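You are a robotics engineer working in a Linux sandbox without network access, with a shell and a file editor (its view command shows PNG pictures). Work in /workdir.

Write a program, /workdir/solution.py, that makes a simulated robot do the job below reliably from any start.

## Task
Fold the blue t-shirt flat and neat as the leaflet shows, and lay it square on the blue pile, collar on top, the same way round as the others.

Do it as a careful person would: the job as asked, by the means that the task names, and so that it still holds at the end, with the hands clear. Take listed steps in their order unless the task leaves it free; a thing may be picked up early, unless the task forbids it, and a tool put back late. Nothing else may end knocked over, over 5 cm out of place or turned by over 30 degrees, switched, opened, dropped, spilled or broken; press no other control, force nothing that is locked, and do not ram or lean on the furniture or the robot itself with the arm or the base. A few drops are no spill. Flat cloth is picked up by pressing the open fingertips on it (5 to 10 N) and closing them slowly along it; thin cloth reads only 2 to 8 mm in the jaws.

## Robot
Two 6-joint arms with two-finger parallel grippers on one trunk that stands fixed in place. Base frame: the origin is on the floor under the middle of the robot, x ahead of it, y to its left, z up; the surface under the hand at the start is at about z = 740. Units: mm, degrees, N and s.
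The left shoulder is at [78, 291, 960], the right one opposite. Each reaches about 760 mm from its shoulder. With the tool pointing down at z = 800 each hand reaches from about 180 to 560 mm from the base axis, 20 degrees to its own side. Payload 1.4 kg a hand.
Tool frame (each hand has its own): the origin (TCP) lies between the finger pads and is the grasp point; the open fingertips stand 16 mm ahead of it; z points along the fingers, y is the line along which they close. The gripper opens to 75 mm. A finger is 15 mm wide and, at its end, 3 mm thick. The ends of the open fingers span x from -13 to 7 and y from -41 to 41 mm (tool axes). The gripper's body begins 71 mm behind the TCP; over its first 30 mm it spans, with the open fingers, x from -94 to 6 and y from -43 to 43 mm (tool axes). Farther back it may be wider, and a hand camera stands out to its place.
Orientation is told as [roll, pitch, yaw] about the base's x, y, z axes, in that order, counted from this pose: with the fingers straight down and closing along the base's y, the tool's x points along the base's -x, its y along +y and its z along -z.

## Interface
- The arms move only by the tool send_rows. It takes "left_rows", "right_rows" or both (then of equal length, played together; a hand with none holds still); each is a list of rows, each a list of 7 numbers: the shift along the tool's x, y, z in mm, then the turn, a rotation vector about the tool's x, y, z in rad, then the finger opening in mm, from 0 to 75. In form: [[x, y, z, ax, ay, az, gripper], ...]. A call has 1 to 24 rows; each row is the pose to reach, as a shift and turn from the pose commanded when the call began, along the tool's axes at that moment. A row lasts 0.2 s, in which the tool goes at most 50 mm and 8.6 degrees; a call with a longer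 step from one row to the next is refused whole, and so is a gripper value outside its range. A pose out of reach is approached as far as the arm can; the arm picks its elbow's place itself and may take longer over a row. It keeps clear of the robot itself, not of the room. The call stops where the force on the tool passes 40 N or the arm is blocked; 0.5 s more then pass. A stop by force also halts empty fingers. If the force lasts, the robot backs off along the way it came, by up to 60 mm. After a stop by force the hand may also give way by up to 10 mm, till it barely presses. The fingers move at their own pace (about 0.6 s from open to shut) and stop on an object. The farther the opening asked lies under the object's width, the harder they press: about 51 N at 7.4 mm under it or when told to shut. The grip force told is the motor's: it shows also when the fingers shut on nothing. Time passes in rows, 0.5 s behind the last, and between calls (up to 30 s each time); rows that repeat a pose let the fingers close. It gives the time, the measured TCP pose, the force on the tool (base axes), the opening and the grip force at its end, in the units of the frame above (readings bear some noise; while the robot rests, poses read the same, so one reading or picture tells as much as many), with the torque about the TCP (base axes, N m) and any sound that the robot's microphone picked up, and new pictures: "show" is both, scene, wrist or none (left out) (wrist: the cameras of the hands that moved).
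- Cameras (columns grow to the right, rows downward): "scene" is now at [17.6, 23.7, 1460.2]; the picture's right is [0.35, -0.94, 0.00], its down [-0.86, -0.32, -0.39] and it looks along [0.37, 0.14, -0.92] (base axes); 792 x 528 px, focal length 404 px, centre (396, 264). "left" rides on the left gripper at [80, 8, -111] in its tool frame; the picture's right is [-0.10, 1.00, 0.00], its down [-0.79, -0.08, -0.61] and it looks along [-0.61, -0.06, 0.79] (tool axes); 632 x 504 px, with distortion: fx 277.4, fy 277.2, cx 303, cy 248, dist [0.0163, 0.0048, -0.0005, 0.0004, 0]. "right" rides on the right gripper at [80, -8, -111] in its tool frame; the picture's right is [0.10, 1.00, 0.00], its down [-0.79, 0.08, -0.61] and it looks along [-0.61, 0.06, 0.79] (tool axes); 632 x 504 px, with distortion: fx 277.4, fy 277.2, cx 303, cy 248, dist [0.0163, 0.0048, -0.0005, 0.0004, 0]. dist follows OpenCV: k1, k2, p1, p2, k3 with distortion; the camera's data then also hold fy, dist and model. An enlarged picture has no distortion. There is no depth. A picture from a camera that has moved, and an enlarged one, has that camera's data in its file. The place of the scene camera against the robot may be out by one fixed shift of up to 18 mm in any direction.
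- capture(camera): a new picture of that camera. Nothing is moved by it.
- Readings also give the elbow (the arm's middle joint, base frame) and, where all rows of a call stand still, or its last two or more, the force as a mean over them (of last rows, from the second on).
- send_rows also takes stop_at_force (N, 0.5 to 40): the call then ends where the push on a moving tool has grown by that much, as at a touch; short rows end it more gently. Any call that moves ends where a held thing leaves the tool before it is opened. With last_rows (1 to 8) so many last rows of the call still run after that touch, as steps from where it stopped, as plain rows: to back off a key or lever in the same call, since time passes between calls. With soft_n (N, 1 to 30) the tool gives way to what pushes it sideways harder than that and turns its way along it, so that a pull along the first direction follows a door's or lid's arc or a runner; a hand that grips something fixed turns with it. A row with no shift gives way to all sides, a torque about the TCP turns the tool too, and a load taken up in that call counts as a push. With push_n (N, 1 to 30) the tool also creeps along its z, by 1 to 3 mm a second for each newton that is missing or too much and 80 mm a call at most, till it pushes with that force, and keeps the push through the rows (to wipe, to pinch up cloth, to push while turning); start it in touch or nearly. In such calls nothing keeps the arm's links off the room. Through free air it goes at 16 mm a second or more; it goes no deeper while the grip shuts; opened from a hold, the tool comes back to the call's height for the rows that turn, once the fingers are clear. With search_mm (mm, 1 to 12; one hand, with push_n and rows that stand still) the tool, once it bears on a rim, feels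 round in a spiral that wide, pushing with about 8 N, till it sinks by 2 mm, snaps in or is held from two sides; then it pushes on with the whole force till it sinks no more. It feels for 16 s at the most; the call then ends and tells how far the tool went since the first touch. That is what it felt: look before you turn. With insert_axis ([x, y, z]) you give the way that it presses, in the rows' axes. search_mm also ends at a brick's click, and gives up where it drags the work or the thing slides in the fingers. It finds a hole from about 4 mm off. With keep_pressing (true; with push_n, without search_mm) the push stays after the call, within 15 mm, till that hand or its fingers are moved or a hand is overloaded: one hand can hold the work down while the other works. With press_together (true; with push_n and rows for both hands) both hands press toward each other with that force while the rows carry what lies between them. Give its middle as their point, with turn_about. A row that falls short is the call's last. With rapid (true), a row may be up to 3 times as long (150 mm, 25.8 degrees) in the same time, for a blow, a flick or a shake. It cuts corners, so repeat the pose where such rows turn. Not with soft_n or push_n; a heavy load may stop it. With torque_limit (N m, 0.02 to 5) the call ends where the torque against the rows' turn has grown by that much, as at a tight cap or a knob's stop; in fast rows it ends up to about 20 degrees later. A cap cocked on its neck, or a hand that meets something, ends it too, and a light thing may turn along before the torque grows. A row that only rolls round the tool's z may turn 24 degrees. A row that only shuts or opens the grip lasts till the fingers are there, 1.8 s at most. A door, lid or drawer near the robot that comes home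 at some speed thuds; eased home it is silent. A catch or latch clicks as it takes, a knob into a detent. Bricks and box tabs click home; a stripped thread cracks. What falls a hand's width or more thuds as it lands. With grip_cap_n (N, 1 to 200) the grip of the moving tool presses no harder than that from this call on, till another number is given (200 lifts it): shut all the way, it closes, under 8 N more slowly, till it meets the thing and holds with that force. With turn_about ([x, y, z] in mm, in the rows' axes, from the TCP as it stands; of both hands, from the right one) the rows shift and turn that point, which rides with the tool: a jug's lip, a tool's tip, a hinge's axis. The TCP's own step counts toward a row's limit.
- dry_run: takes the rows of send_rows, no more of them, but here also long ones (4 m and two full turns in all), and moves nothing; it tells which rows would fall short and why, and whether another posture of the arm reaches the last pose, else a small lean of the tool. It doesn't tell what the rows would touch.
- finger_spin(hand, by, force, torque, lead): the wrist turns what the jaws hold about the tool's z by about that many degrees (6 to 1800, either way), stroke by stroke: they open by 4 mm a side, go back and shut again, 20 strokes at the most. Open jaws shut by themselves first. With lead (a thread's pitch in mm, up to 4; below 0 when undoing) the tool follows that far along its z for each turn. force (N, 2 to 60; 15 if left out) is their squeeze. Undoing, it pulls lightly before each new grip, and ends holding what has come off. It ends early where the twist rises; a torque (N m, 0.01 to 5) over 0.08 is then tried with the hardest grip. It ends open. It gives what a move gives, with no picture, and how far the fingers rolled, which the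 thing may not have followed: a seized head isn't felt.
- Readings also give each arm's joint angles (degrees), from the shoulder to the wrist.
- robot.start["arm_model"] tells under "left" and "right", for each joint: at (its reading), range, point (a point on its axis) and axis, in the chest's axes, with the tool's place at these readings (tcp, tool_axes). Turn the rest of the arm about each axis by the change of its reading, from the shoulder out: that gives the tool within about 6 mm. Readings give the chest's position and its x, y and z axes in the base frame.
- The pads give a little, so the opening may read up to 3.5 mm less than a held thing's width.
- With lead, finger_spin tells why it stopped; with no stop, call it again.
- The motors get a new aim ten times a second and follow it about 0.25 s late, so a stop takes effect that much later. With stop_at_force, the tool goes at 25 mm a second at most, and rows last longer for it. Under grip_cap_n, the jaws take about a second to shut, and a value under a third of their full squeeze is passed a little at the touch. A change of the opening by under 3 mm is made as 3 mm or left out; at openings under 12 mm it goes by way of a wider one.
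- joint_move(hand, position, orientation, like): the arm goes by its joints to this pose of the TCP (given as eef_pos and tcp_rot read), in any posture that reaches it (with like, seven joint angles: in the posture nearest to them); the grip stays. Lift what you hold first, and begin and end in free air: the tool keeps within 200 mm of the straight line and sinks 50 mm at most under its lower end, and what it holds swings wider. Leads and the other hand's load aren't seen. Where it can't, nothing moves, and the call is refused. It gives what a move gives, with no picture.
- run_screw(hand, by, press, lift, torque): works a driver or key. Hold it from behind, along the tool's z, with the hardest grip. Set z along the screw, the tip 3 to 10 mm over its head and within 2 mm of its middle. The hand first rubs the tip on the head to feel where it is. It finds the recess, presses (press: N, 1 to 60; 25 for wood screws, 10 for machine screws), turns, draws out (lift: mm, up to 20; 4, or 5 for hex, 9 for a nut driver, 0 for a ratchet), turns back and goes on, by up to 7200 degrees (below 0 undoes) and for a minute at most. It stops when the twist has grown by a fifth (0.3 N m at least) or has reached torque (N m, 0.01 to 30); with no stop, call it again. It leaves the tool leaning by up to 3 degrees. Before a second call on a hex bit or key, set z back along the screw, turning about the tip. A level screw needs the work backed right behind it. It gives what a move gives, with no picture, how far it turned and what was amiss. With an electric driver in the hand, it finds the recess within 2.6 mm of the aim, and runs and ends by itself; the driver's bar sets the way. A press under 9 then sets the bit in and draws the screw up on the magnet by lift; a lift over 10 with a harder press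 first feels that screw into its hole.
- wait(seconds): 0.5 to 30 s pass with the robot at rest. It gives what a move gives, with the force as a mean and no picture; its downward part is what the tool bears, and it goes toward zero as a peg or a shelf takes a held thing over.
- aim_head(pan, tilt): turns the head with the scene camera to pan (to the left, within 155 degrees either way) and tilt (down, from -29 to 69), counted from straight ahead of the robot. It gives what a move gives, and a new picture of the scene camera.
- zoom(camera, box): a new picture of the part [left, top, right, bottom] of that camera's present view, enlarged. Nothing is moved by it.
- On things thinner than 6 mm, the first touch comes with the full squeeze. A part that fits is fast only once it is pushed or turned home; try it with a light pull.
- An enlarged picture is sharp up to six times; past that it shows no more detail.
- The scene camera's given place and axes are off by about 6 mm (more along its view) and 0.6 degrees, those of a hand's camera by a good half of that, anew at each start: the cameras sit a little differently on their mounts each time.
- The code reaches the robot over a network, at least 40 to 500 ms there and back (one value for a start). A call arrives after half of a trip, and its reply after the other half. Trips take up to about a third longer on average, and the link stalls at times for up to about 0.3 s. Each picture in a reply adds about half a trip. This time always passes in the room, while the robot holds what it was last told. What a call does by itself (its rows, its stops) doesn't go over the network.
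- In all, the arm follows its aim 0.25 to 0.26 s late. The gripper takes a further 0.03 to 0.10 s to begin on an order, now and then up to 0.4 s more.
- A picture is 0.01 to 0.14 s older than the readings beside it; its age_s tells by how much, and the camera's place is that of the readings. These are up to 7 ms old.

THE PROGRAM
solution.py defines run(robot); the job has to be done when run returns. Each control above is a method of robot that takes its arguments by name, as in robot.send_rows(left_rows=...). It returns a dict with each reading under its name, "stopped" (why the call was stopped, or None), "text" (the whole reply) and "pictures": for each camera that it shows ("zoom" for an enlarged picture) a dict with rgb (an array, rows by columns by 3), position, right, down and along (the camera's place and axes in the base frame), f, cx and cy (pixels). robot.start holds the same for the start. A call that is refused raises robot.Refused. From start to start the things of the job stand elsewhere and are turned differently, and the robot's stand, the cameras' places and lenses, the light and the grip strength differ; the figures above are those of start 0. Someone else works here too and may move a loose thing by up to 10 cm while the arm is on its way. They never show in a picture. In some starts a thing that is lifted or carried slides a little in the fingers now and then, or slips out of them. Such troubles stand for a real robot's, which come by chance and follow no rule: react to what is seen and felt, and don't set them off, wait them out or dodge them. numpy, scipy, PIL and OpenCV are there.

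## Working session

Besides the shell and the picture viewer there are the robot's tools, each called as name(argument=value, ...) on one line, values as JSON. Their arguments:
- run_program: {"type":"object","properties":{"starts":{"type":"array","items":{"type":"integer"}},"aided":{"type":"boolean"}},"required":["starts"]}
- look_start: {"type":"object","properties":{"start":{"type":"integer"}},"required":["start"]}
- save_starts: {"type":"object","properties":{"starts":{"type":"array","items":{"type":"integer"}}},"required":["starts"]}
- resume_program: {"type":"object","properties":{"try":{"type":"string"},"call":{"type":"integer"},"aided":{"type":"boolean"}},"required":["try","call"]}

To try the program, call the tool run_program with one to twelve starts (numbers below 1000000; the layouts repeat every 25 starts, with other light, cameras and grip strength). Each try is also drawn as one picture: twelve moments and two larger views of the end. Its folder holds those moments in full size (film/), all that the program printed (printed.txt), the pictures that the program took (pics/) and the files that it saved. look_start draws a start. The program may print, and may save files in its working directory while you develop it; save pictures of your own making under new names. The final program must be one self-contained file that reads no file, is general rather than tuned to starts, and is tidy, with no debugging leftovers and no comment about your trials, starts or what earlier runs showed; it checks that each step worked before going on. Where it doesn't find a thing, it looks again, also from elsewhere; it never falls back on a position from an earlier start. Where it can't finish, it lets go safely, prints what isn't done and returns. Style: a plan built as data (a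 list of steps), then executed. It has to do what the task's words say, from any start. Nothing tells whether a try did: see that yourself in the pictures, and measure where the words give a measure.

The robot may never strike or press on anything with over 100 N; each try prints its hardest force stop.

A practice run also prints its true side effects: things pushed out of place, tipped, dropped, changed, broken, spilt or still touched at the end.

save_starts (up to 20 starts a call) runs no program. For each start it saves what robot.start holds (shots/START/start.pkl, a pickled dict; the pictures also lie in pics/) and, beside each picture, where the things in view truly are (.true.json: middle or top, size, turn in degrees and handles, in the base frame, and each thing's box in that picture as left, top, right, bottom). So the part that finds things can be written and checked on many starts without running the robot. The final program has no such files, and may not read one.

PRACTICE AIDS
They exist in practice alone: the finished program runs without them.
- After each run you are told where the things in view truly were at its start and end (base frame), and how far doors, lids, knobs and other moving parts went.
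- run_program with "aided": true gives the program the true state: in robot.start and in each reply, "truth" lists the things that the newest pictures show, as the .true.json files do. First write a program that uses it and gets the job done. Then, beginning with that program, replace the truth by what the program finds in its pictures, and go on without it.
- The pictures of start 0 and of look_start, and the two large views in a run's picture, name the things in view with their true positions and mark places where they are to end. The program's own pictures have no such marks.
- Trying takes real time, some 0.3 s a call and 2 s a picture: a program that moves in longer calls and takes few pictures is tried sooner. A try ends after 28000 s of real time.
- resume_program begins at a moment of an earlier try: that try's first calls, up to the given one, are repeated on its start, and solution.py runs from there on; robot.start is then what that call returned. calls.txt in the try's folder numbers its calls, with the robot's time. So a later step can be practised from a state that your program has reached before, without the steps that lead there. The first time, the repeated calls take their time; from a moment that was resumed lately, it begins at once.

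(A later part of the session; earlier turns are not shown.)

```bash
cd /workdir; ls; ls runs | tail -40; ls pics | tail -20; cat dev/exp.py | head -330
```

```text
dev
pics
runs
shots
solution.py
src
start0
tab.py
011_start3
012_start11
013_start11
014_start11
015_start11
016_start11
017_start11
018_start11
019_start11
020_start11
021_start11
022_start11
023_start11
024_start11
025_start11
026_start11
027_start0
027_start10
027_start12
027_start15
027_start18
027_start19
027_start2
027_start22
027_start24
027_start4
027_start7
027_start8
028_start0
028_start10
028_start11
028_start12
028_start15
028_start19
028_start2
028_start22
028_start24
028_start4
028_start7
028_start8
a.png
m.png
m0.png
m1.png
m2.png
PARK={h:(vec(200,480*SIDE[h],965),ori(30*SIDE[h])) for h in HANDS}
def press(A,hs,want=8.,step=4.,low=4.5,high=13):
    f0={h:A.last[h+'_force'][2] for h in hs}; F={h:0 for h in hs}
    for it in range(12):
        dz={h:step if F[h]<2 else 1.5 if F[h]<low else -(F[h]-want)/6 if F[h]>high else 0 for h in hs}
        if not any(dz.values()): break
        A.shift({h:-dz[h]*UP for h in hs if dz[h]})
        F={h:A.last[h+'_force'][2]-f0[h] for h in hs}
    return F
def close(A,inward,n=6,**k):
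    return A.move({h:[(A.aim[h][0]+d*min(1,i/n),None,A.gap[h]*max(0,1-i/n)) for i in range(1,n+3)] for h,d in inward.items()},**k)
def pinch_pose(A,h,P,inward,OP,other=None,spread=45,yaws=None):
    """P: place of the inner finger; inward: heading (deg) from outer to inner finger"""
    d,flip,tilt=grid(np.arange(-spread,spread+1,5.),[-90,90],np.arange(-15,38,5.))
    R=ori(inward+d+flip,tilt); w=np.stack([heading(inward+x) for x in d])
    tips=np.stack([P-w*OP/2-4*UP,P-4*UP+0*w,P-w*OP/2+50*UP],1)
    i,room=A.choose(h,tips,np.repeat(R[:,None],3,1),abs(d)+.3*abs(tilt)+(0 if yaws is None else .5*abs(wrap(inward+d+flip-yaws*SIDE[h]))),other)
    log('pinch',h,P,'d',d[i],'yaw',inward+d[i]+flip[i],'tilt',tilt[i],'room',room)
    return R[i],w[i]
def carry_ori(A,h,R0,tips,Rpref,other=None,shares=None):
    a=np.stack(grid(*[np.arange(-75,76,15.)]*3),-1); a=a[np.linalg.norm(a,axis=1)<=100]
    R=Rotation.from_rotvec(np.radians(a)).as_matrix()@Rpref
    opts=blend(R0,R,np.linspace(0,1,len(tips)+1)[1:] if shares is None else shares)
    i,room=A.choose(h,tips,opts,np.linalg.norm(a,axis=1),other)
    log('carry',h,a[i],'room',room)
    return opts[i]
def side_fold(A,S,a,s,OPf=32,OPn=32,un=None,nin=0,vn=158,phi=0,phin=0,HK=.7,ENDZ=18,sweep=20,W=90,pics=False,spread=10):
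    far,near=('right','left') if s<0 else ('left','right'); ax=heading(a+90*s); fa=heading(a)
    P={far:S(333,s*(258-OPf)),near:S(un,s*vn)}; OP={far:OPf,near:OPn}; R={};w={}
    R[far],w[far]=pinch_pose(A,far,P[far],a-90*s,OPf)
    R[near],w[near]=pinch_pose(A,near,P[near],a-s*nin,OPn,posture(far,P[far],R[far])[2],spread=spread)
    R[far],w[far]=pinch_pose(A,far,P[far],a-90*s,OPf,posture(near,P[near],R[near])[2])
    c={h:P[h]-w[h]*OP[h]/2 for h in P}
    A.travel({h:(c[h]+60*UP,R[h]) for h in P},gap=OP)
    A.move({h:[(c[h]+8*UP,None,None)] for h in P})
    press(A,list(P))
    if pics: A.robot.capture(camera=near)
    close(A,{h:w[h]*OP[h]/2 for h in P})
    T=np.linspace(0,np.pi,17)[1:]; paths={}; other=None
    for h in (far,near,far):
        r=(P[h]-S(0,s*W))@ax
        tips=np.array([P[h]+ax*r*(np.cos(t)-1)+UP*(HK*r*np.sin(t)+4+(ENDZ-4)*t/np.pi) for t in T])
        Rs=carry_ori(A,h,R[h],tips,turn(fa,s*(phi if h==far else phin))@R[h],other)
        other=posture(h,tips,Rs)[2]; paths[h]=[(p,r,0) for p,r in zip(tips,Rs)]
    A.move(paths,**({'show':'wrist'} if pics else {}))
    A.move({h:[(None,None,24)]*2+[(A.aim[h][0]-ax*sweep,None,24),(A.aim[h][0]-ax*sweep+60*UP,None,24)] for h in P},step=15)
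def look(A):
    A.travel(PARK)
    L=A.robot.zoom(camera='scene',box=[196,90,596,357]); t=truth(L)
    if t: log('TRUTH',t[0]['own_corners'],t[0]['top_z'],t[0]['neck'])
    return L
def radial(h,P):
    d=P-arm_base(h); return np.degrees(np.arctan2(d[1],d[0]))
def drag(A,h,P,d,z=0,force=5,gap=0):
    yaw,tilt,spin=grid([radial(h,P)],np.arange(-15,61,5.),np.arange(-90,91,15.)); R=ori(yaw,tilt,spin)
    i,room=A.choose(h,np.array([P,P+d,P+d+50*UP,P+50*UP]),np.repeat(R[:,None],4,1),.3*abs(tilt)+.05*abs(spin))
    log('drag',tilt[i],spin[i],room)
    A.travel({h:(P+50*UP,R[i])},gap={h:gap}); A.move({h:[(P+(z+10)*UP,None,None)]}); press(A,[h],force)
    A.shift({h:d},step=8); A.shift({h:50*UP})
def hem_fold2(A,S,a,hands,OP=36,vg=62,UE=412,H=190,XL=230,ENDZ=30,phi=0,tilt=30,pics=False,sweep=25,out=4,rel=24,**k):
    fa=heading(a); P={h:S(OP-out,SIDE[h]*vg) for h in hands}
    R={h:ori(a-90*SIDE[h],tilt) for h in hands}
    c={h:P[h]-fa*OP/2 for h in P}
    log('hem room',[A.slack(h,c[h],R[h])[0] for h in P])
    A.travel({h:(c[h]+70*UP,R[h]) for h in P},gap={h:OP for h in P})
    A.move({h:[(c[h]+12*UP,None,None)] for h in P})
    press(A,list(P))
    if pics: A.robot.capture(camera=hands[0])
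    close(A,{h:fa*OP/2 for h in P},n=7)
    top={h:P[h]+fa*(XL-P[h][0])+H*UP for h in P}
    A.move({h:[(top[h],None,0)] for h in P},step=20,show='both')
    t=truth(A.last)[0]; log('TRUTH',t['own_corners'],t['neck'])
    n=np.array(t['neck']); paths={}; other=None
    T=np.linspace(0,np.pi/2,13)[1:]
    for h in hands if len(hands)==1 else ('left','right','left'):
        r=(n-top[h])@fa-(434-UE)-(OP-out)
        tips=np.array([top[h]+fa*r*np.sin(t)+UP*(H-ENDZ)*(np.cos(t)-1) for t in T])
        Rs=carry_ori(A,h,R[h],tips,turn(heading(a+90),phi)@R[h],other)
        other=posture(h,tips,Rs)[2]; paths[h]=[(p,r,0) for p,r in zip(tips,Rs)]
    A.move(paths,**({'show':'both'} if pics else {}))
    A.move({h:[(None,None,rel)]*2+[(A.aim[h][0]+fa*sweep,None,rel),(A.aim[h][0]+fa*sweep+60*UP,None,rel)] for h in P},step=15)
def turn_over(A,E,a,C,b,OP=50,out=8,scoop=15,place=15,HL=235,over=25,pics=True,rel=30,sweep=15,HALF=112,low=30):
    h='left'; fa=heading(a); fb=heading(b); R=ori(a,scoop,-90)
    c=E+fa*(OP/2-out)+UP*(OP/2*np.sin(np.radians(scoop)))
    A.travel({h:(c+70*UP,R)},gap={h:OP}); A.move({h:[(c+14*UP,None,None)]}); press(A,[h])
    if pics: A.robot.capture(camera=h)
    close(A,{h:fa*OP*.3-UP*(OP/2*np.sin(np.radians(scoop)))},n=7)
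    p0=A.aim[h][0]; up=p0*vec(1,1,0)+fa*90+UP*(740+HL+25)
    far=C+fb*(HALF+over); far[2]=740+HL+25
    def pick(p,spin,yaw):
        tl=np.arange(0,61,5.); Rs=ori(radial(h,p),tl,yaw+spin-radial(h,p))
        i,room=A.choose(h,p[None],Rs[:,None],tl*.3); log('pick',p,tl[i],room); return Rs[i]
    A.move({h:[(up,pick(up,-90,a),0)]},step=25,show='both')
    path=[]
    for s in np.linspace(0,1,9)[1:]:
        p=up+(far-up)*s; path.append((p,pick(p,-90+180*s,a+(b-a)*s),0))
    A.move({h:path},step=25,hold=2,show='both')
    grip=OP*.8-out
    end=C-fb*(HALF-grip); end[2]=782+low
    start=far-UP*35; T=np.linspace(0,np.pi/2,11)[1:]; Rs=blend(A.aim[h][1],ori(b,place,90),T/T[-1])
    path=[(start,None,0)]+[(vec(*(start+(end-start)*np.sin(t))[:2],start[2]+(end-start)[2]*(.5*(1-np.cos(t))+.5*t/T[-1])),r,0) for t,r in zip(T,Rs)]
    log('room',[round(float(A.slack(h,p,r)[0])) for p,r,_ in path[1:]])
    A.move({h:path[:5]},step=20,show='both'); A.move({h:path[5:]},step=20,show='both')
    A.move({h:[(None,None,rel)]*2+[(end-fb*sweep,None,rel),(end-fb*sweep+60*UP,None,rel)]},step=12)
def flip2(A,E,a,G,OP=55,out=8,vg=62,tilt=30,scoop=15,HL=205,HT=165,ENDZ=22,phi=0,rel=30,sweep=25,run=215,pics=True,stay=.5):
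    fa=heading(a); side=heading(a+90); R={h:turn(side,-scoop)@ori(a-90*SIDE[h],tilt) for h in HANDS}
    rise=OP/2*np.sin(np.radians(scoop))
    c={h:E+fa*(OP/2-out)+side*SIDE[h]*vg+UP*rise for h in HANDS}
    A.travel({h:(c[h]+70*UP,R[h]) for h in c},gap={h:OP for h in c}); A.move({h:[(c[h]+5*UP,None,None)] for h in c}); press(A,HANDS,step=3)
    close(A,{h:fa*OP*stay-UP*rise for h in c},n=8)
    end={h:G+fa*70+side*SIDE[h]*vg+UP*ENDZ for h in c}
    top={h:end[h]-fa*run+UP*(HL-ENDZ) for h in c}
    A.move({h:[(A.aim[h][0]+fa*20+UP*80,None,0),(A.aim[h][0]+UP*HL,None,0),(top[h],None,0)] for h in c},step=25,hold=1)
    T=np.linspace(0,np.pi/2,13); paths={}; other=None
    for h in ('left','right','left'):
        tips=np.array([end[h]-fa*(run-15)*(1-.5*np.sin(t)-.5*t/T[-1])+UP*(HT-ENDZ)*(.5*np.cos(t)+.5*(1-t/T[-1])) for t in T])
        Rs=carry_ori(A,h,R[h],tips,turn(side,phi)@ori(a-90*SIDE[h],tilt),other)
        other=posture(h,tips,Rs)[2]; paths[h]=[(p,r,0) for p,r in zip(tips,Rs)]
    A.move({h:p[:5] for h,p in paths.items()},show='wrist'); A.move({h:p[5:] for h,p in paths.items()},show='wrist')
    A.move({h:[(None,None,rel)]*2+[(A.aim[h][0]+fa*sweep,None,rel),(A.aim[h][0]+fa*sweep+60*UP,None,rel)] for h in c},step=15)
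def twirl(A,h,C,by,z=15,force=5,gap=75):
    y0=radial(h,C)-by/2
    A.travel({h:(C+80*UP,ori(y0))},gap={h:gap}); A.move({h:[(C+z*UP,None,None)]}); press(A,[h],force,step=4)
    A.move({h:[(None,ori(y0+by*s),None) for s in np.linspace(0,1,37)[1:]]},show='wrist'); A.shift({h:70*UP})
def onto(A,E,a,C,b,OP=55,out=8,scoop=15,HZ=50,ENDZ=22,grip=40,rel=30,sweep=25,place=15,pics=True):
    h='left'; fa=heading(a); w=heading(a-90); R=turn(fa,-scoop)@ori(a); rise=OP/2*np.sin(np.radians(scoop))
    c=E+w*(OP/2-out)+UP*rise
    A.travel({h:(c+80*UP,R)},gap={h:OP}); A.move({h:[(c+5*UP,None,None)]}); press(A,[h],step=3)
    if pics: A.robot.capture(camera=h)
    close(A,{h:w*OP/2-UP*rise},n=8)
    l=heading(b+90); R1=turn(heading(b),-place)@ori(b)
    A.move({h:[(C-l*(94+grip+25)+UP*HZ,R1,0)]},step=15,show='both')
    A.move({h:[(C-l*40+UP*HZ,R1,0)]},step=15,show='both')
    A.move({h:[(C+l*20+UP*(ENDZ+10),R1,0),(C+l*(94-grip)+UP*ENDZ,R1,0)]},step=15,show='both')
    A.move({h:[(None,None,rel)]*2+[(A.aim[h][0]+l*sweep,None,rel),(A.aim[h][0]+l*sweep+60*UP,None,rel)]},step=15)
def side_grip(A,h,E,a,s,OP=55,out=8,scoop=15):
    fa=heading(a); w=heading(a-90*s); R=turn(fa,-scoop*s)@ori(a); rise=OP/2*np.sin(np.radians(scoop))
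    c=E+w*(OP/2-out)+UP*rise
    log('grip room',A.slack(h,c,R)[0])
    A.travel({h:(c+80*UP,R)},gap={h:OP}); A.move({h:[(c+5*UP,None,None)]}); press(A,[h],step=3)
    close(A,{h:w*OP/2-UP*rise},n=8)
    return R
def hang_over(A,E,a,C,b,HL=175,HT=125,run=175,ENDZ=22,rel=30,sweep=25,grip=40):
    h='left'; R=side_grip(A,h,E,a,1); l=heading(b+90); p=A.aim[h][0]
    end=C-l*(94-grip)+UP*ENDZ; top=end+l*run+UP*(HL-ENDZ); Rt=ori(b,10); R1=turn(heading(b),10)@ori(b)
    up=p-heading(a+90)*40; up[2]=top[2]
    log('room',A.slack(h,up,ori(a,15))[0],A.slack(h,top,Rt)[0],A.slack(h,end,R1)[0])
    A.move({h:[(up,ori(a,15),0)]},step=20,show='both')
    A.move({h:[(top,Rt,0)]},step=25,hold=2,show='both')
    T=np.linspace(0,np.pi/2,13)
    path=[(end+l*(run-10)*(1-.5*np.sin(t)-.5*t/T[-1])+UP*(HT-ENDZ)*(.5*np.cos(t)+.5*(1-t/T[-1])),r,0) for t,r in zip(T,blend(Rt,R1,T/T[-1]))]
    A.move({h:path[:5]},show='both'); A.move({h:path[5:]},show='both')
    A.move({h:[(None,None,rel)]*2+[(A.aim[h][0]-l*sweep,None,rel),(A.aim[h][0]-l*sweep+60*UP,None,rel)]},step=15)
def roll(A,h,E,a,H=90,run=300,ENDZ=22,rel=30,sweep=25):
    R=side_grip(A,h,E,a,-1); l=heading(a+90); p=A.aim[h][0]; T=np.linspace(0,np.pi,21)[1:]
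    tips=np.array([p+l*run*(1-np.cos(t))/2+UP*(H*np.sin(t)+ENDZ*t/np.pi) for t in T])
    Rs=carry_ori(A,h,R,tips,ori(a)); path=[(p,r,0) for p,r in zip(tips,Rs)]
    for i in range(0,20,5): A.move({h:path[i:i+5]},show='both')
    A.move({h:[(None,None,rel)]*2+[(A.aim[h][0]+l*sweep,None,rel),(A.aim[h][0]+l*sweep+60*UP,None,rel)]},step=15)
def final(A):
    A.travel({'left':(vec(130,520,965),ori(60))}); A.robot.aim_head(pan=45,tilt=55); L=A.robot.zoom(camera='scene',box=[306,204,486,324]); log(truth(L))
def side_grip(A,h,E,a,s,OP=48,out=8,scoop=3,pics=True):
    fa=heading(a); w=heading(a-90*s); R=turn(fa,-scoop*s)@ori(a); rise=OP/2*np.sin(np.radians(scoop))
    c=E+w*(OP/2-out)+UP*rise
    log('grip room',A.slack(h,c,R)[0])
    A.travel({h:(c+80*UP,R)},gap={h:OP}); A.move({h:[(c+10*UP,None,None)]}); press(A,[h],step=3,low=6)
    p=A.aim[h][0]; box=[203,150,403,310]
    for k in (0,.35,.7,1):
        if k: A.move({h:[(p+(w*OP/2-UP*rise)*x,None,OP*(1-x)) for x in np.linspace(k-.3,k,3)]},hold=2*(k==1))
        if pics: A.robot.zoom(camera=h,box=box)
    return R
def hang_over(A,E,a,C,b,HL=175,HT=135,run=185,ENDZ=15,rel=26,sweep=40,grip=38,place=45,**k):
    h='left'; R=(under_grip if k.pop('under',0) else side_grip)(A,h,E,a,1,**k); l=heading(b+90); p=A.aim[h][0]
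    end=C-l*(94-grip)+UP*ENDZ; top=end+l*run+UP*(HL-ENDZ); Rt=ori(b,10); R1=turn(heading(b),place)@ori(b)
    up=p-heading(a+90)*40; up[2]=top[2]
    log('room',A.slack(h,up,ori(a,15))[0],A.slack(h,top,Rt)[0],A.slack(h,end,R1)[0])
    A.move({h:[(p+50*UP,turn(heading(a),-25)@ori(a,5),0),(up,ori(a,15),0)]},step=20,show='both')
    A.move({h:[(top,Rt,0)]},step=25,hold=2,show='both')
    T=np.linspace(0,np.pi/2,13)
    path=[(end+l*(run-10)*(1-.5*np.sin(t)-.5*t/T[-1])+UP*(HT-ENDZ)*(.5*np.cos(t)+.5*(1-t/T[-1])),r,0) for t,r in zip(T,blend(Rt,R1,np.sin(T)))]
    A.move({h:path[:5]},show='both'); A.move({h:path[5:]},show='both')
    y=R1[:,1]*np.sign(R1[2,1]); p=end+y*(rel-8)/2
    A.move({h:[(p,None,rel)]*2+[(p-l*sweep,None,rel),(p-l*(sweep+10)+60*UP,None,rel)]},step=10)
def under_grip(A,h,E,a,s,OP=55,scoop=58,deep=38,hold=True):
    fa=heading(a); w=heading(a-90*s); R=turn(fa,-scoop*s)@ori(a); y=R[:,1]*np.sign(R[2,1]); low=E-w*14
    c=low+y*OP/2; Rr=turn(fa,25*s)@ori(a); H=E+w*95
    log('grip room',A.slack(h,c,R)[0],arm_gap(posture(h,c+w*(deep+14),R)[2],posture('right',H,Rr)[2]))
    A.travel({h:(c+60*UP,R),'right':(H+70*UP,Rr)},gap={h:OP,'right':0}); A.move({h:[(c+6*UP,None,None)],'right':[(H+12*UP,None,None)]}); press(A,HANDS,step=3,low=2.5,want=4,high=8)
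    box=[183,140,423,330]; A.robot.zoom(camera=h,box=box)
    for k in range(2):
        A.shift({h:w*(deep+14)/2},step=6); A.robot.zoom(camera=h,box=box)
    close(A,{h:-y*(OP-8)/2},n=8); A.robot.zoom(camera=h,box=box)
    A.shift({'right':80*UP}); A.travel({'right':PARK['right']})
    return R
def camof(L,k='zoom',off=(21.5,0,0)):
    c={a:(np.array(v,float) if isinstance(v,(list,tuple)) else v) for a,v in L['pictures'][k].items()}; c['position']=c['position']-off; return c
def packet(L,near,a0,z=752):
    try:
        c=camof(L); O=[cast(c,o,z)[:,:2] for o in blue_outlines(c)]
    except KeyError: return near,a0,180,215
    o=min(O,key=lambda o:np.linalg.norm(o.mean(0)-near[:2])); best=None
    for a in a0+np.arange(-30,30.1,.5):
        q=o@turn(UP,a)[:2,:2]; m=np.median(q,0); e=[]; err=0
        for ax in (0,1):
            for s in (-1,1):
                k=(abs(q[:,1-ax]-m[1-ax])<(72,88)[ax])&(s*(q[:,ax]-m[ax])>50); e.append(np.median(q[k,ax])); err+=np.abs(q[k,ax]-e[-1]).mean()*(.3 if (ax,s)==(0,1) else 1)
        if best is None or err<best[0]: best=(err,a,e)
    _,a,e=best; cen=turn(UP,a)@vec((e[0]+e[1])/2,(e[2]+e[3])/2,740)
    log('packet',cen,a,'w',e[3]-e[2],'l',e[1]-e[0]); return cen,a,e[3]-e[2],e[1]-e[0]
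def flip3(A,E,a,G,b,OP=52,out=8,vg=62,tilt=30,scoop=4,HL=210,HT=165,ENDZ=22,phi=0,rel=30,sweep=25,run=225):
    """E fold edge middle (far side), a heading from collar to fold; G place of the fold edge, b pile heading"""
    fa=heading(a); side=heading(a+90); R={h:turn(side,scoop)@ori(a-90*SIDE[h],tilt) for h in HANDS}
    rise=OP/2*np.sin(np.radians(scoop))
    c={h:E-fa*(OP/2-out)+side*SIDE[h]*vg+UP*rise for h in HANDS}
    log('flip room',[A.slack(h,c[h],R[h])[0] for h in c])
    A.travel({h:(c[h]+50*UP,R[h]) for h in c},gap={h:OP for h in c}); A.move({h:[(c[h]+10*UP,None,None)] for h in c}); press(A,HANDS,step=3)
    close(A,{h:-fa*OP/2-UP*rise for h in c},n=8)
    fb=heading(b); sb=heading(b+90); end={h:G+fb*35+sb*SIDE[h]*vg+UP*ENDZ for h in c}
    top={h:end[h]+fb*run+UP*(HL-ENDZ) for h in c}; paths={}; other=None; T=np.linspace(0,np.pi/2,13)
    for h in ('left','right','left'):
        p=A.aim[h][0]; tips=np.array([p-fa*20+UP*80,p-fa*40+UP*HL,(p-fa*40+UP*HL+top[h])/2,top[h]])
        Rs=carry_ori(A,h,R[h],tips,ori(b-90*SIDE[h],tilt),other,shares=[.3,.7,.85,1]); other=posture(h,tips,Rs)[2]; paths[h]=[(p,r,0) for p,r in zip(tips,Rs)]
    A.move(paths,step=25,hold=1,show='wrist'); other=None
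    for h in ('left','right','left'):
        tips=np.array([end[h]+fb*(run-15)*(1-.5*np.sin(t)-.5*t/T[-1])+UP*(HT-ENDZ)*(.5*np.cos(t)+.5*(1-t/T[-1])) for t in T])
        Rs=carry_ori(A,h,A.aim[h][1],tips,turn(sb,-phi)@ori(b-90*SIDE[h],tilt),other,shares=(T/T[-1])**2)
        other=posture(h,tips,Rs)[2]; paths[h]=[(p,r,0) for p,r in zip(tips,Rs)]
    A.move(paths,show='wrist')
    A.move({h:[(None,None,rel)]*2+[(A.aim[h][0]-fb*sweep,None,rel),(A.aim[h][0]-fb*sweep+60*UP,None,rel)] for h in c},step=15)
def tow(A,E,a,C,b,W,OP=44,out=-8,HZ=50,ENDZ=18,rel=40,sweep=15,place=0):
    h='left'; R=side_grip(A,h,E,a,1,OP=OP,out=out,scoop=0); grip=OP-out
    l=heading(b+90); R1=turn(heading(b),-place)@ori(b)
    A.move({h:[(C-l*(94+grip+15)+UP*HZ,R1,0)]},step=15,show='both')
    A.move({h:[(C-l*40+UP*HZ,R1,0),(C+l*10+UP*(ENDZ+12),R1,0),(C+l*(W/2-grip)+UP*ENDZ,R1,0)]},step=15,show='both')
    p=A.aim[h][0]
    A.move({h:[(p+l*rel/4,None,rel/2),(p+l*rel/2,None,rel),(p+l*rel/2+UP*60,None,rel)]},step=8)
def hump(A,hs,c,R,w,OP,low=5.5,n=8,stay=.5):
    A.travel({h:(c[h]+60*UP,R[h]) for h in hs},gap={h:OP for h in hs}); A.move({h:[(c[h]+12*UP,None,None)] for h in hs}); press(A,hs,step=3,low=low)
    close(A,{h:w[h]*OP*stay for h in hs},n=n)
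def tow2(A,E,a,C,b,W,OP=40,out=-12,HZ=65,ENDZ=14,rel=None,du=0,watch=True,lean=0):
    h='left'; w=heading(a-90); grip=OP-out; l=heading(b+90); R1=turn(heading(b),-lean)@ori(b); rel=rel or OP
    hump(A,[h],{h:E+heading(a)*du+w*(OP/2-out)},{h:ori(a)},{h:w},OP)
    C=C+heading(b)*du
    p=C-l*(94+grip+70); p[2]=765
    A.move({h:[(A.aim[h][0]+12*UP,None,0),(p,ori(b),0)]},step=15,show='scene')
    if watch: A.travel({'right':(vec(520,40,850),ori(105,38))})
    def see(): A.robot.zoom(camera='right',box=[143,100,463,356])
    see()
    for g in [(C-l*(94+grip-10)+UP*HZ,R1,0),(C-l*70+UP*HZ,R1,0),(C-l*10+UP*(HZ*.7),R1,0),(C+l*(W/2-grip)+UP*ENDZ,ori(b),0)]:
        A.move({h:[g]},step=12); see()
    p=A.aim[h][0]
    A.move({h:[(p+l*rel/4,None,rel/2),(p+l*rel/2,None,rel),(p+l*rel/2+UP*60,None,rel)]},step=6); see()
def arc(W,a,R,by,n=None):
    """trailer wheel path: travel is along -heading(a)"""
    n=n or int(abs(by)/6)+1; out=[]
    for i in range(n):
        W=W-heading(a+by/n/2)*R*np.radians(abs(by))/n; a+=by/n; out.append((W,a))
    return out
def trailer(A,E,a,C,b,OP=40,out=6,L=150,R1=30,R2=30,HZ=40,HP=22,HT=25,ENDZ=14,LEN=208,rel=30,sweep=20,lead=0,vg=0):
    h='left'; fa=heading(a); grip=OP-out
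    hump(A,[h],{h:E+fa*(OP/2-out)+heading(a+90)*vg},{h:ori(a+90+lead)},{h:fa},OP)
    def pose(W,t,z,ld=0): p=W-heading(t)*L+heading(t+90)*vg; p[2]=z; return (p,ori(t+90+lead),0)
    W0=E+fa*(grip+L); WF=C+heading(b)*(-LEN/2+grip+L)
    best=None
    for t in np.arange(-130,-40,.5):
        W1=arc(W0,a,R1,t-a)[-1][0]; W2=WF-(arc(0*WF,t,R2,b-t)[-1][0]); e=abs((W2-W1)@heading(t+90))
        if best is None or e<best[0]: best=(e,t,W1,W2)
    _,t,W1,W2=best; log('trailer',best)
    A.move({h:[pose(W0,a,740+HT)]+[pose(*q,740+HT) for q in arc(W0,a,R1,t-a)]},step=12,show='scene')
    A.robot.zoom(camera='scene',box=[196,90,596,357])
    line=[W1+(W2-W1)*s for s in np.linspace(0,1,21)[1:]]
    def z(W):
        d=(W-heading(t)*L-C)@heading(b-90)
        return np.interp(d,[-140,-70,130,190],[782+HP,782+HZ,782+HZ,740+HT+10])
    A.move({h:[pose(W,t,z(W)) for W in line]},step=20,show='both')
    A.robot.aim_head(pan=45,tilt=55); A.robot.zoom(camera='scene',box=[276,184,516,344])
    q=arc(W2,t,R2,b-t); A.move({h:[pose(*k,782+HP) for k in q[:len(q)//2]]},step=12,show='both')
    A.move({h:[pose(*k,782+HP) for k in q[len(q)//2:]]+[pose(*q[-1],782+ENDZ)]},step=12,show='both')
    fb=heading(b); p=A.aim[h][0]
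    A.move({h:[(p-fb*rel/2,None,rel),(p-fb*(rel/2+sweep),None,rel),(p-fb*(rel/2+sweep)+60*UP,None,rel)]},step=6)

def pat(A,P,R,gap=75,z=40,h='left'):
    A.move({h:[(P+z*UP+25*UP,R,gap),(P+12*UP,R,gap)]},step=20); press(A,[h],step=4,low=6); A.shift({h:45*UP}); log('top',[t['top_z'] for t in truth(A.robot.capture(camera='scene'))])
```

View /workdir/start0/pics/000_scene.png

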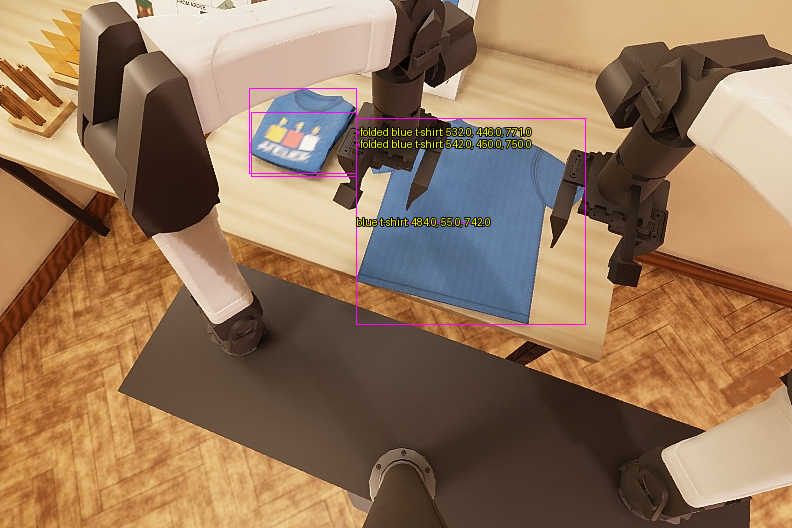

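```bash
cd /workdir/src; python3 sheet.py 028 3,5,8,10 150 750 -300 300 0.6 8 746 0,2,7,8,10,11,12,15,22,24; cp /workdir/pics/m.png /workdir/pics/m0.png; ls /workdir/runs/028_start11; cat /workdir/dev/rect.py; cat /workdir/dev/mont.py
```

```text
calls.txt
film
film.png
log.txt
pics
printed.txt
solution.py
states.txt
import numpy as np,cv2,json,sys
def load(f):
    c=json.load(open(f.replace('.png','.json'))); c={k:(np.array(v) if isinstance(v,list) else v) for k,v in c.items()}
    c['rgb']=cv2.imread(f)[:,:,::-1].copy(); return c
def proj(c,P):
    d=P-c['position']; z=d@c['along']; x=d@c['right']/z; y=d@c['down']/z
    if 'dist' in c:
        k1,k2,p1,p2,k3=c['dist']; r=x*x+y*y; s=1+k1*r+k2*r*r
        x,y=x*s+2*p1*x*y+p2*(r+2*x*x),y*s+p1*(r+2*y*y)+2*p2*x*y
    return np.stack([c['cx']+c['f']*x,c['cy']+c.get('fy',c['f'])*y],-1)
def top(c,z=742,x0=100,x1=820,y0=-450,y1=650,s=1.,grid=True):
    X,Y=np.meshgrid(np.arange(x1,x0,-1/s),np.arange(y1,y0,-1/s),indexing='ij')
    uv=proj(c,np.stack([X,Y,np.full_like(X,z)],-1)).astype(np.float32)
    im=cv2.remap(c['rgb'],uv[...,0],uv[...,1],cv2.INTER_CUBIC)
    if grid:
        for x in range(-(-x0//50)*50,x1,50):
            for y in range(-(-y0//50)*50,y1,50): cv2.circle(im,(int((y1-y)*s),int((x1-x)*s)),1,(255,0,0),-1)
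            cv2.putText(im,str(x),(0,int((x1-x)*s)+4),0,.4,(255,255,255))
        for y in range(-(-y0//50)*50,y1,50): cv2.putText(im,str(y),(int((y1-y)*s)-12,12),0,.4,(255,255,255))
    return im
if __name__=='__main__':
    a=[int(v) for v in sys.argv[2:]]
    cv2.imwrite('/workdir/pics/m.png',top(load(sys.argv[1]),*a,s=1.4)[:,:,::-1])
import sys,glob
from PIL import Image,ImageDraw
def mont(files,out='/workdir/pics/m.png',cols=3,w=528):
    ims=[Image.open(f).convert('RGB') for f in files]
    h=max(int(i.height*w/i.width) for i in ims)
    W=Image.new('RGB',(w*cols,h*((len(ims)+cols-1)//cols)))
    for k,(f,i) in enumerate(zip(files,ims)):
        i=i.resize((w,int(i.height*w/i.width)),Image.LANCZOS); ImageDraw.Draw(i).text((4,4),'/'.join(f.split('/')[-3:]).replace('pics/',''),fill=(255,255,0))
        W.paste(i,(w*(k%cols),h*(k//cols)))
    W.save(out)
if __name__=='__main__':
    mont(sys.argv[3:],cols=int(sys.argv[1]),w=int(sys.argv[2]))
```

View /workdir/pics/m0.png

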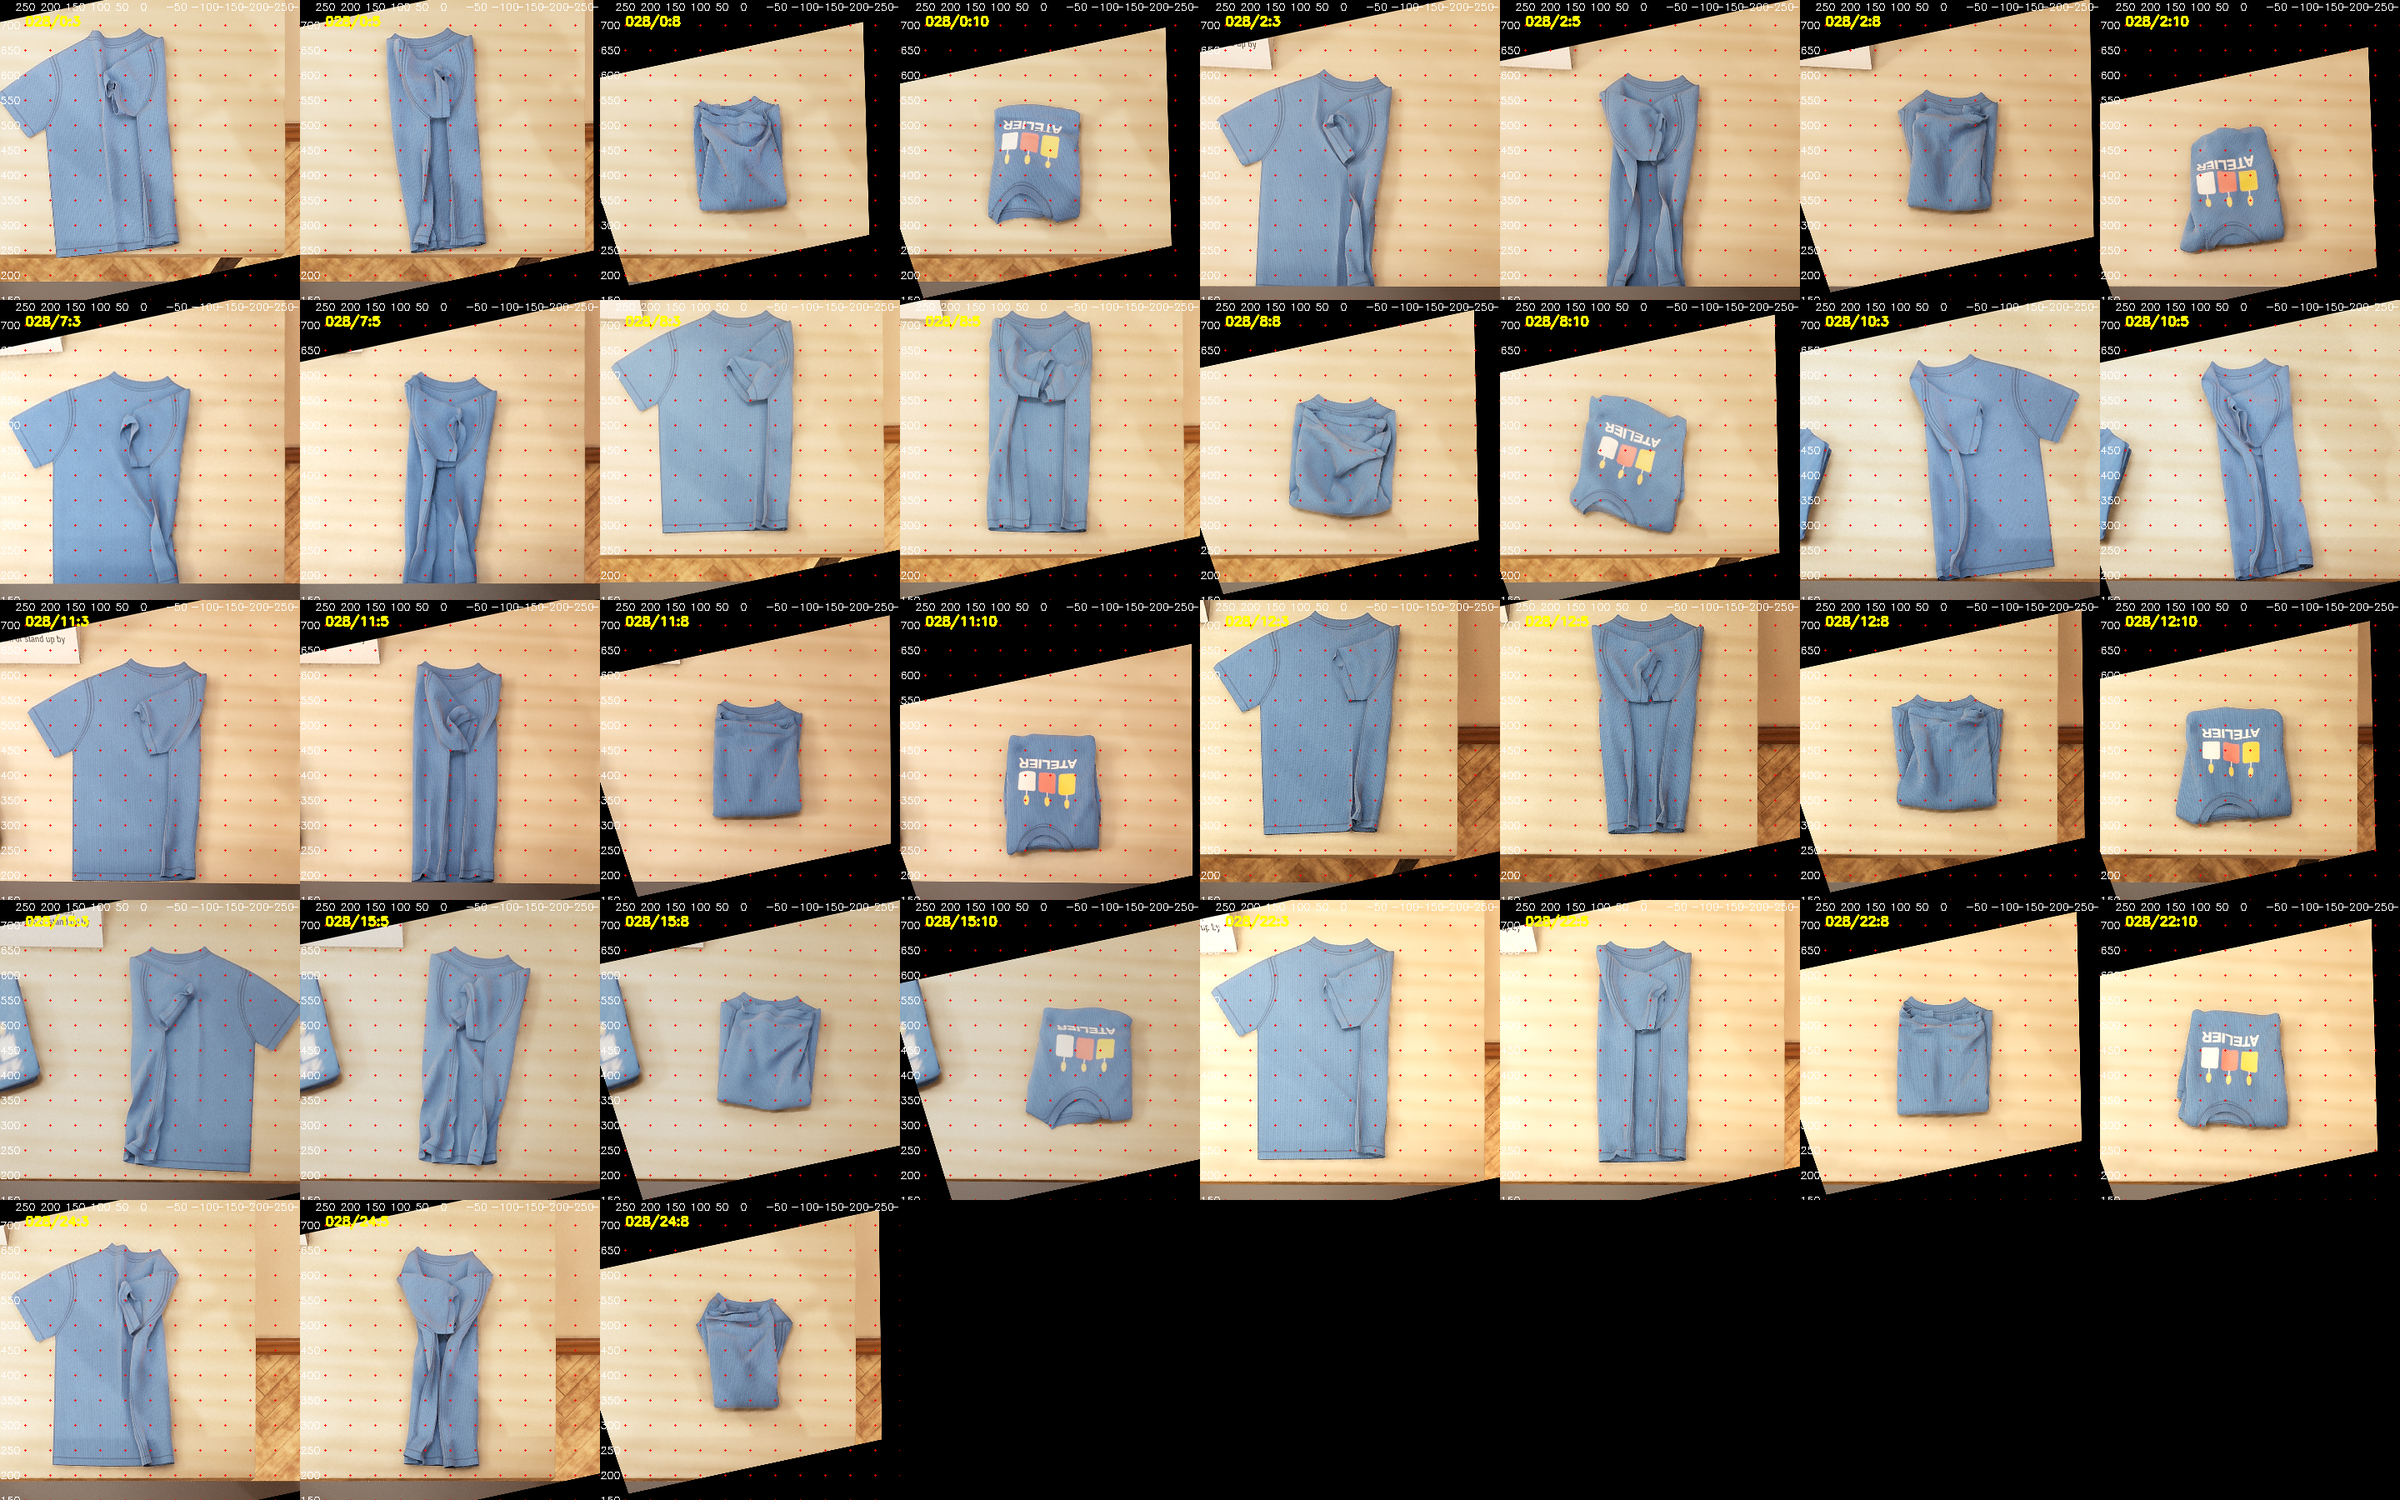

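```bash
cd /workdir; for r in 013 014 017 018 019 020 021 022 023 024 025 026; do echo $r $(ls runs/${r}_start11/pics | wc -l) $(ls runs/${r}_start11/pics | tail -1); sed -n '/^def run/,$p' runs/${r}_start11/solution.py | grep -E "turn_over|hang_over|tow|trailer|onto|roll|flip|twirl" | cut -c1-170; done; python3 dev/mont.py 4 480 $(for r in 013 014 017 019 020 021 022 023 024 025 026; do ls runs/${r}_start11/pics/*zoom.png | tail -1; done) $(for s in 0 11 12 22 2; do ls runs/028_start$s/pics/*zoom.png | tail -1; done)
```

```text
013 28 085_zoom.png
    turn_over(A,vec(322,-5,740),0,vec(345,402,782),12)
014 26 106_zoom.png
    flip2(A,vec(322,-5,740),0)
    twirl(A,'left',vec(*np.mean(t['corners'],0)[:2],740),180); L=look(A); log(truth(L))
017 22 082_zoom.png
    hang_over(A,vec(425,85,740),0,C,b); final(A)
018 20 081_zoom.png
    roll(A,'right',vec(425,-95,740),0,H=95,run=255); look(A)
019 30 089_zoom.png
    hang_over(A,vec(425,85,740),0,C,b); final(A)
020 30 092_zoom.png
    A=Arms(robot); hang_over(A,vec(425,85,740),0,vec(345,402,782),12,under=1,grip=35); final(A)
021 22 085_zoom.png
    A=Arms(robot); hang_over(A,vec(425,85,740),0,vec(345,402,782),12,OP=32,out=7,grip=22,HL=190,HT=150,run=200,place=25,pics=False); final(A)
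022 38 122_zoom.png
    c=vec(428,-4,740); twirl(A,'left',c,185,z=12); L=look(A); c,a,w,l=packet(L,c,0)
    flip3(A,c+heading(a)*l/2,a,G,b); L=look(A); c,a,w,l=packet(L,G+heading(b)*110,b)
    tow(A,c+heading(a+90)*w/2,a,C,b,w); final(A)
023 22 095_zoom.png
    tow2(A,vec(425,84,740),0,C,b,178); final(A); robot.zoom(camera='right',box=[143,100,463,356])
024 26 087_zoom.png
    trailer(A,vec(322,-5,740),0,C,b,lead=-19); final(A)
025 28 104_zoom.png
    trailer(A,vec(531,137,740),-178,C,b,L=120,R1=5,R2=5,LEN=232,HP=18); final(A)
026 40 135_zoom.png
    trailer(A,vec(531,137,740),-178,C,b,OP=34,L=146,R1=5,R2=0,LEN=226,HP=16,HZ=45,rel=26); final(A)
```

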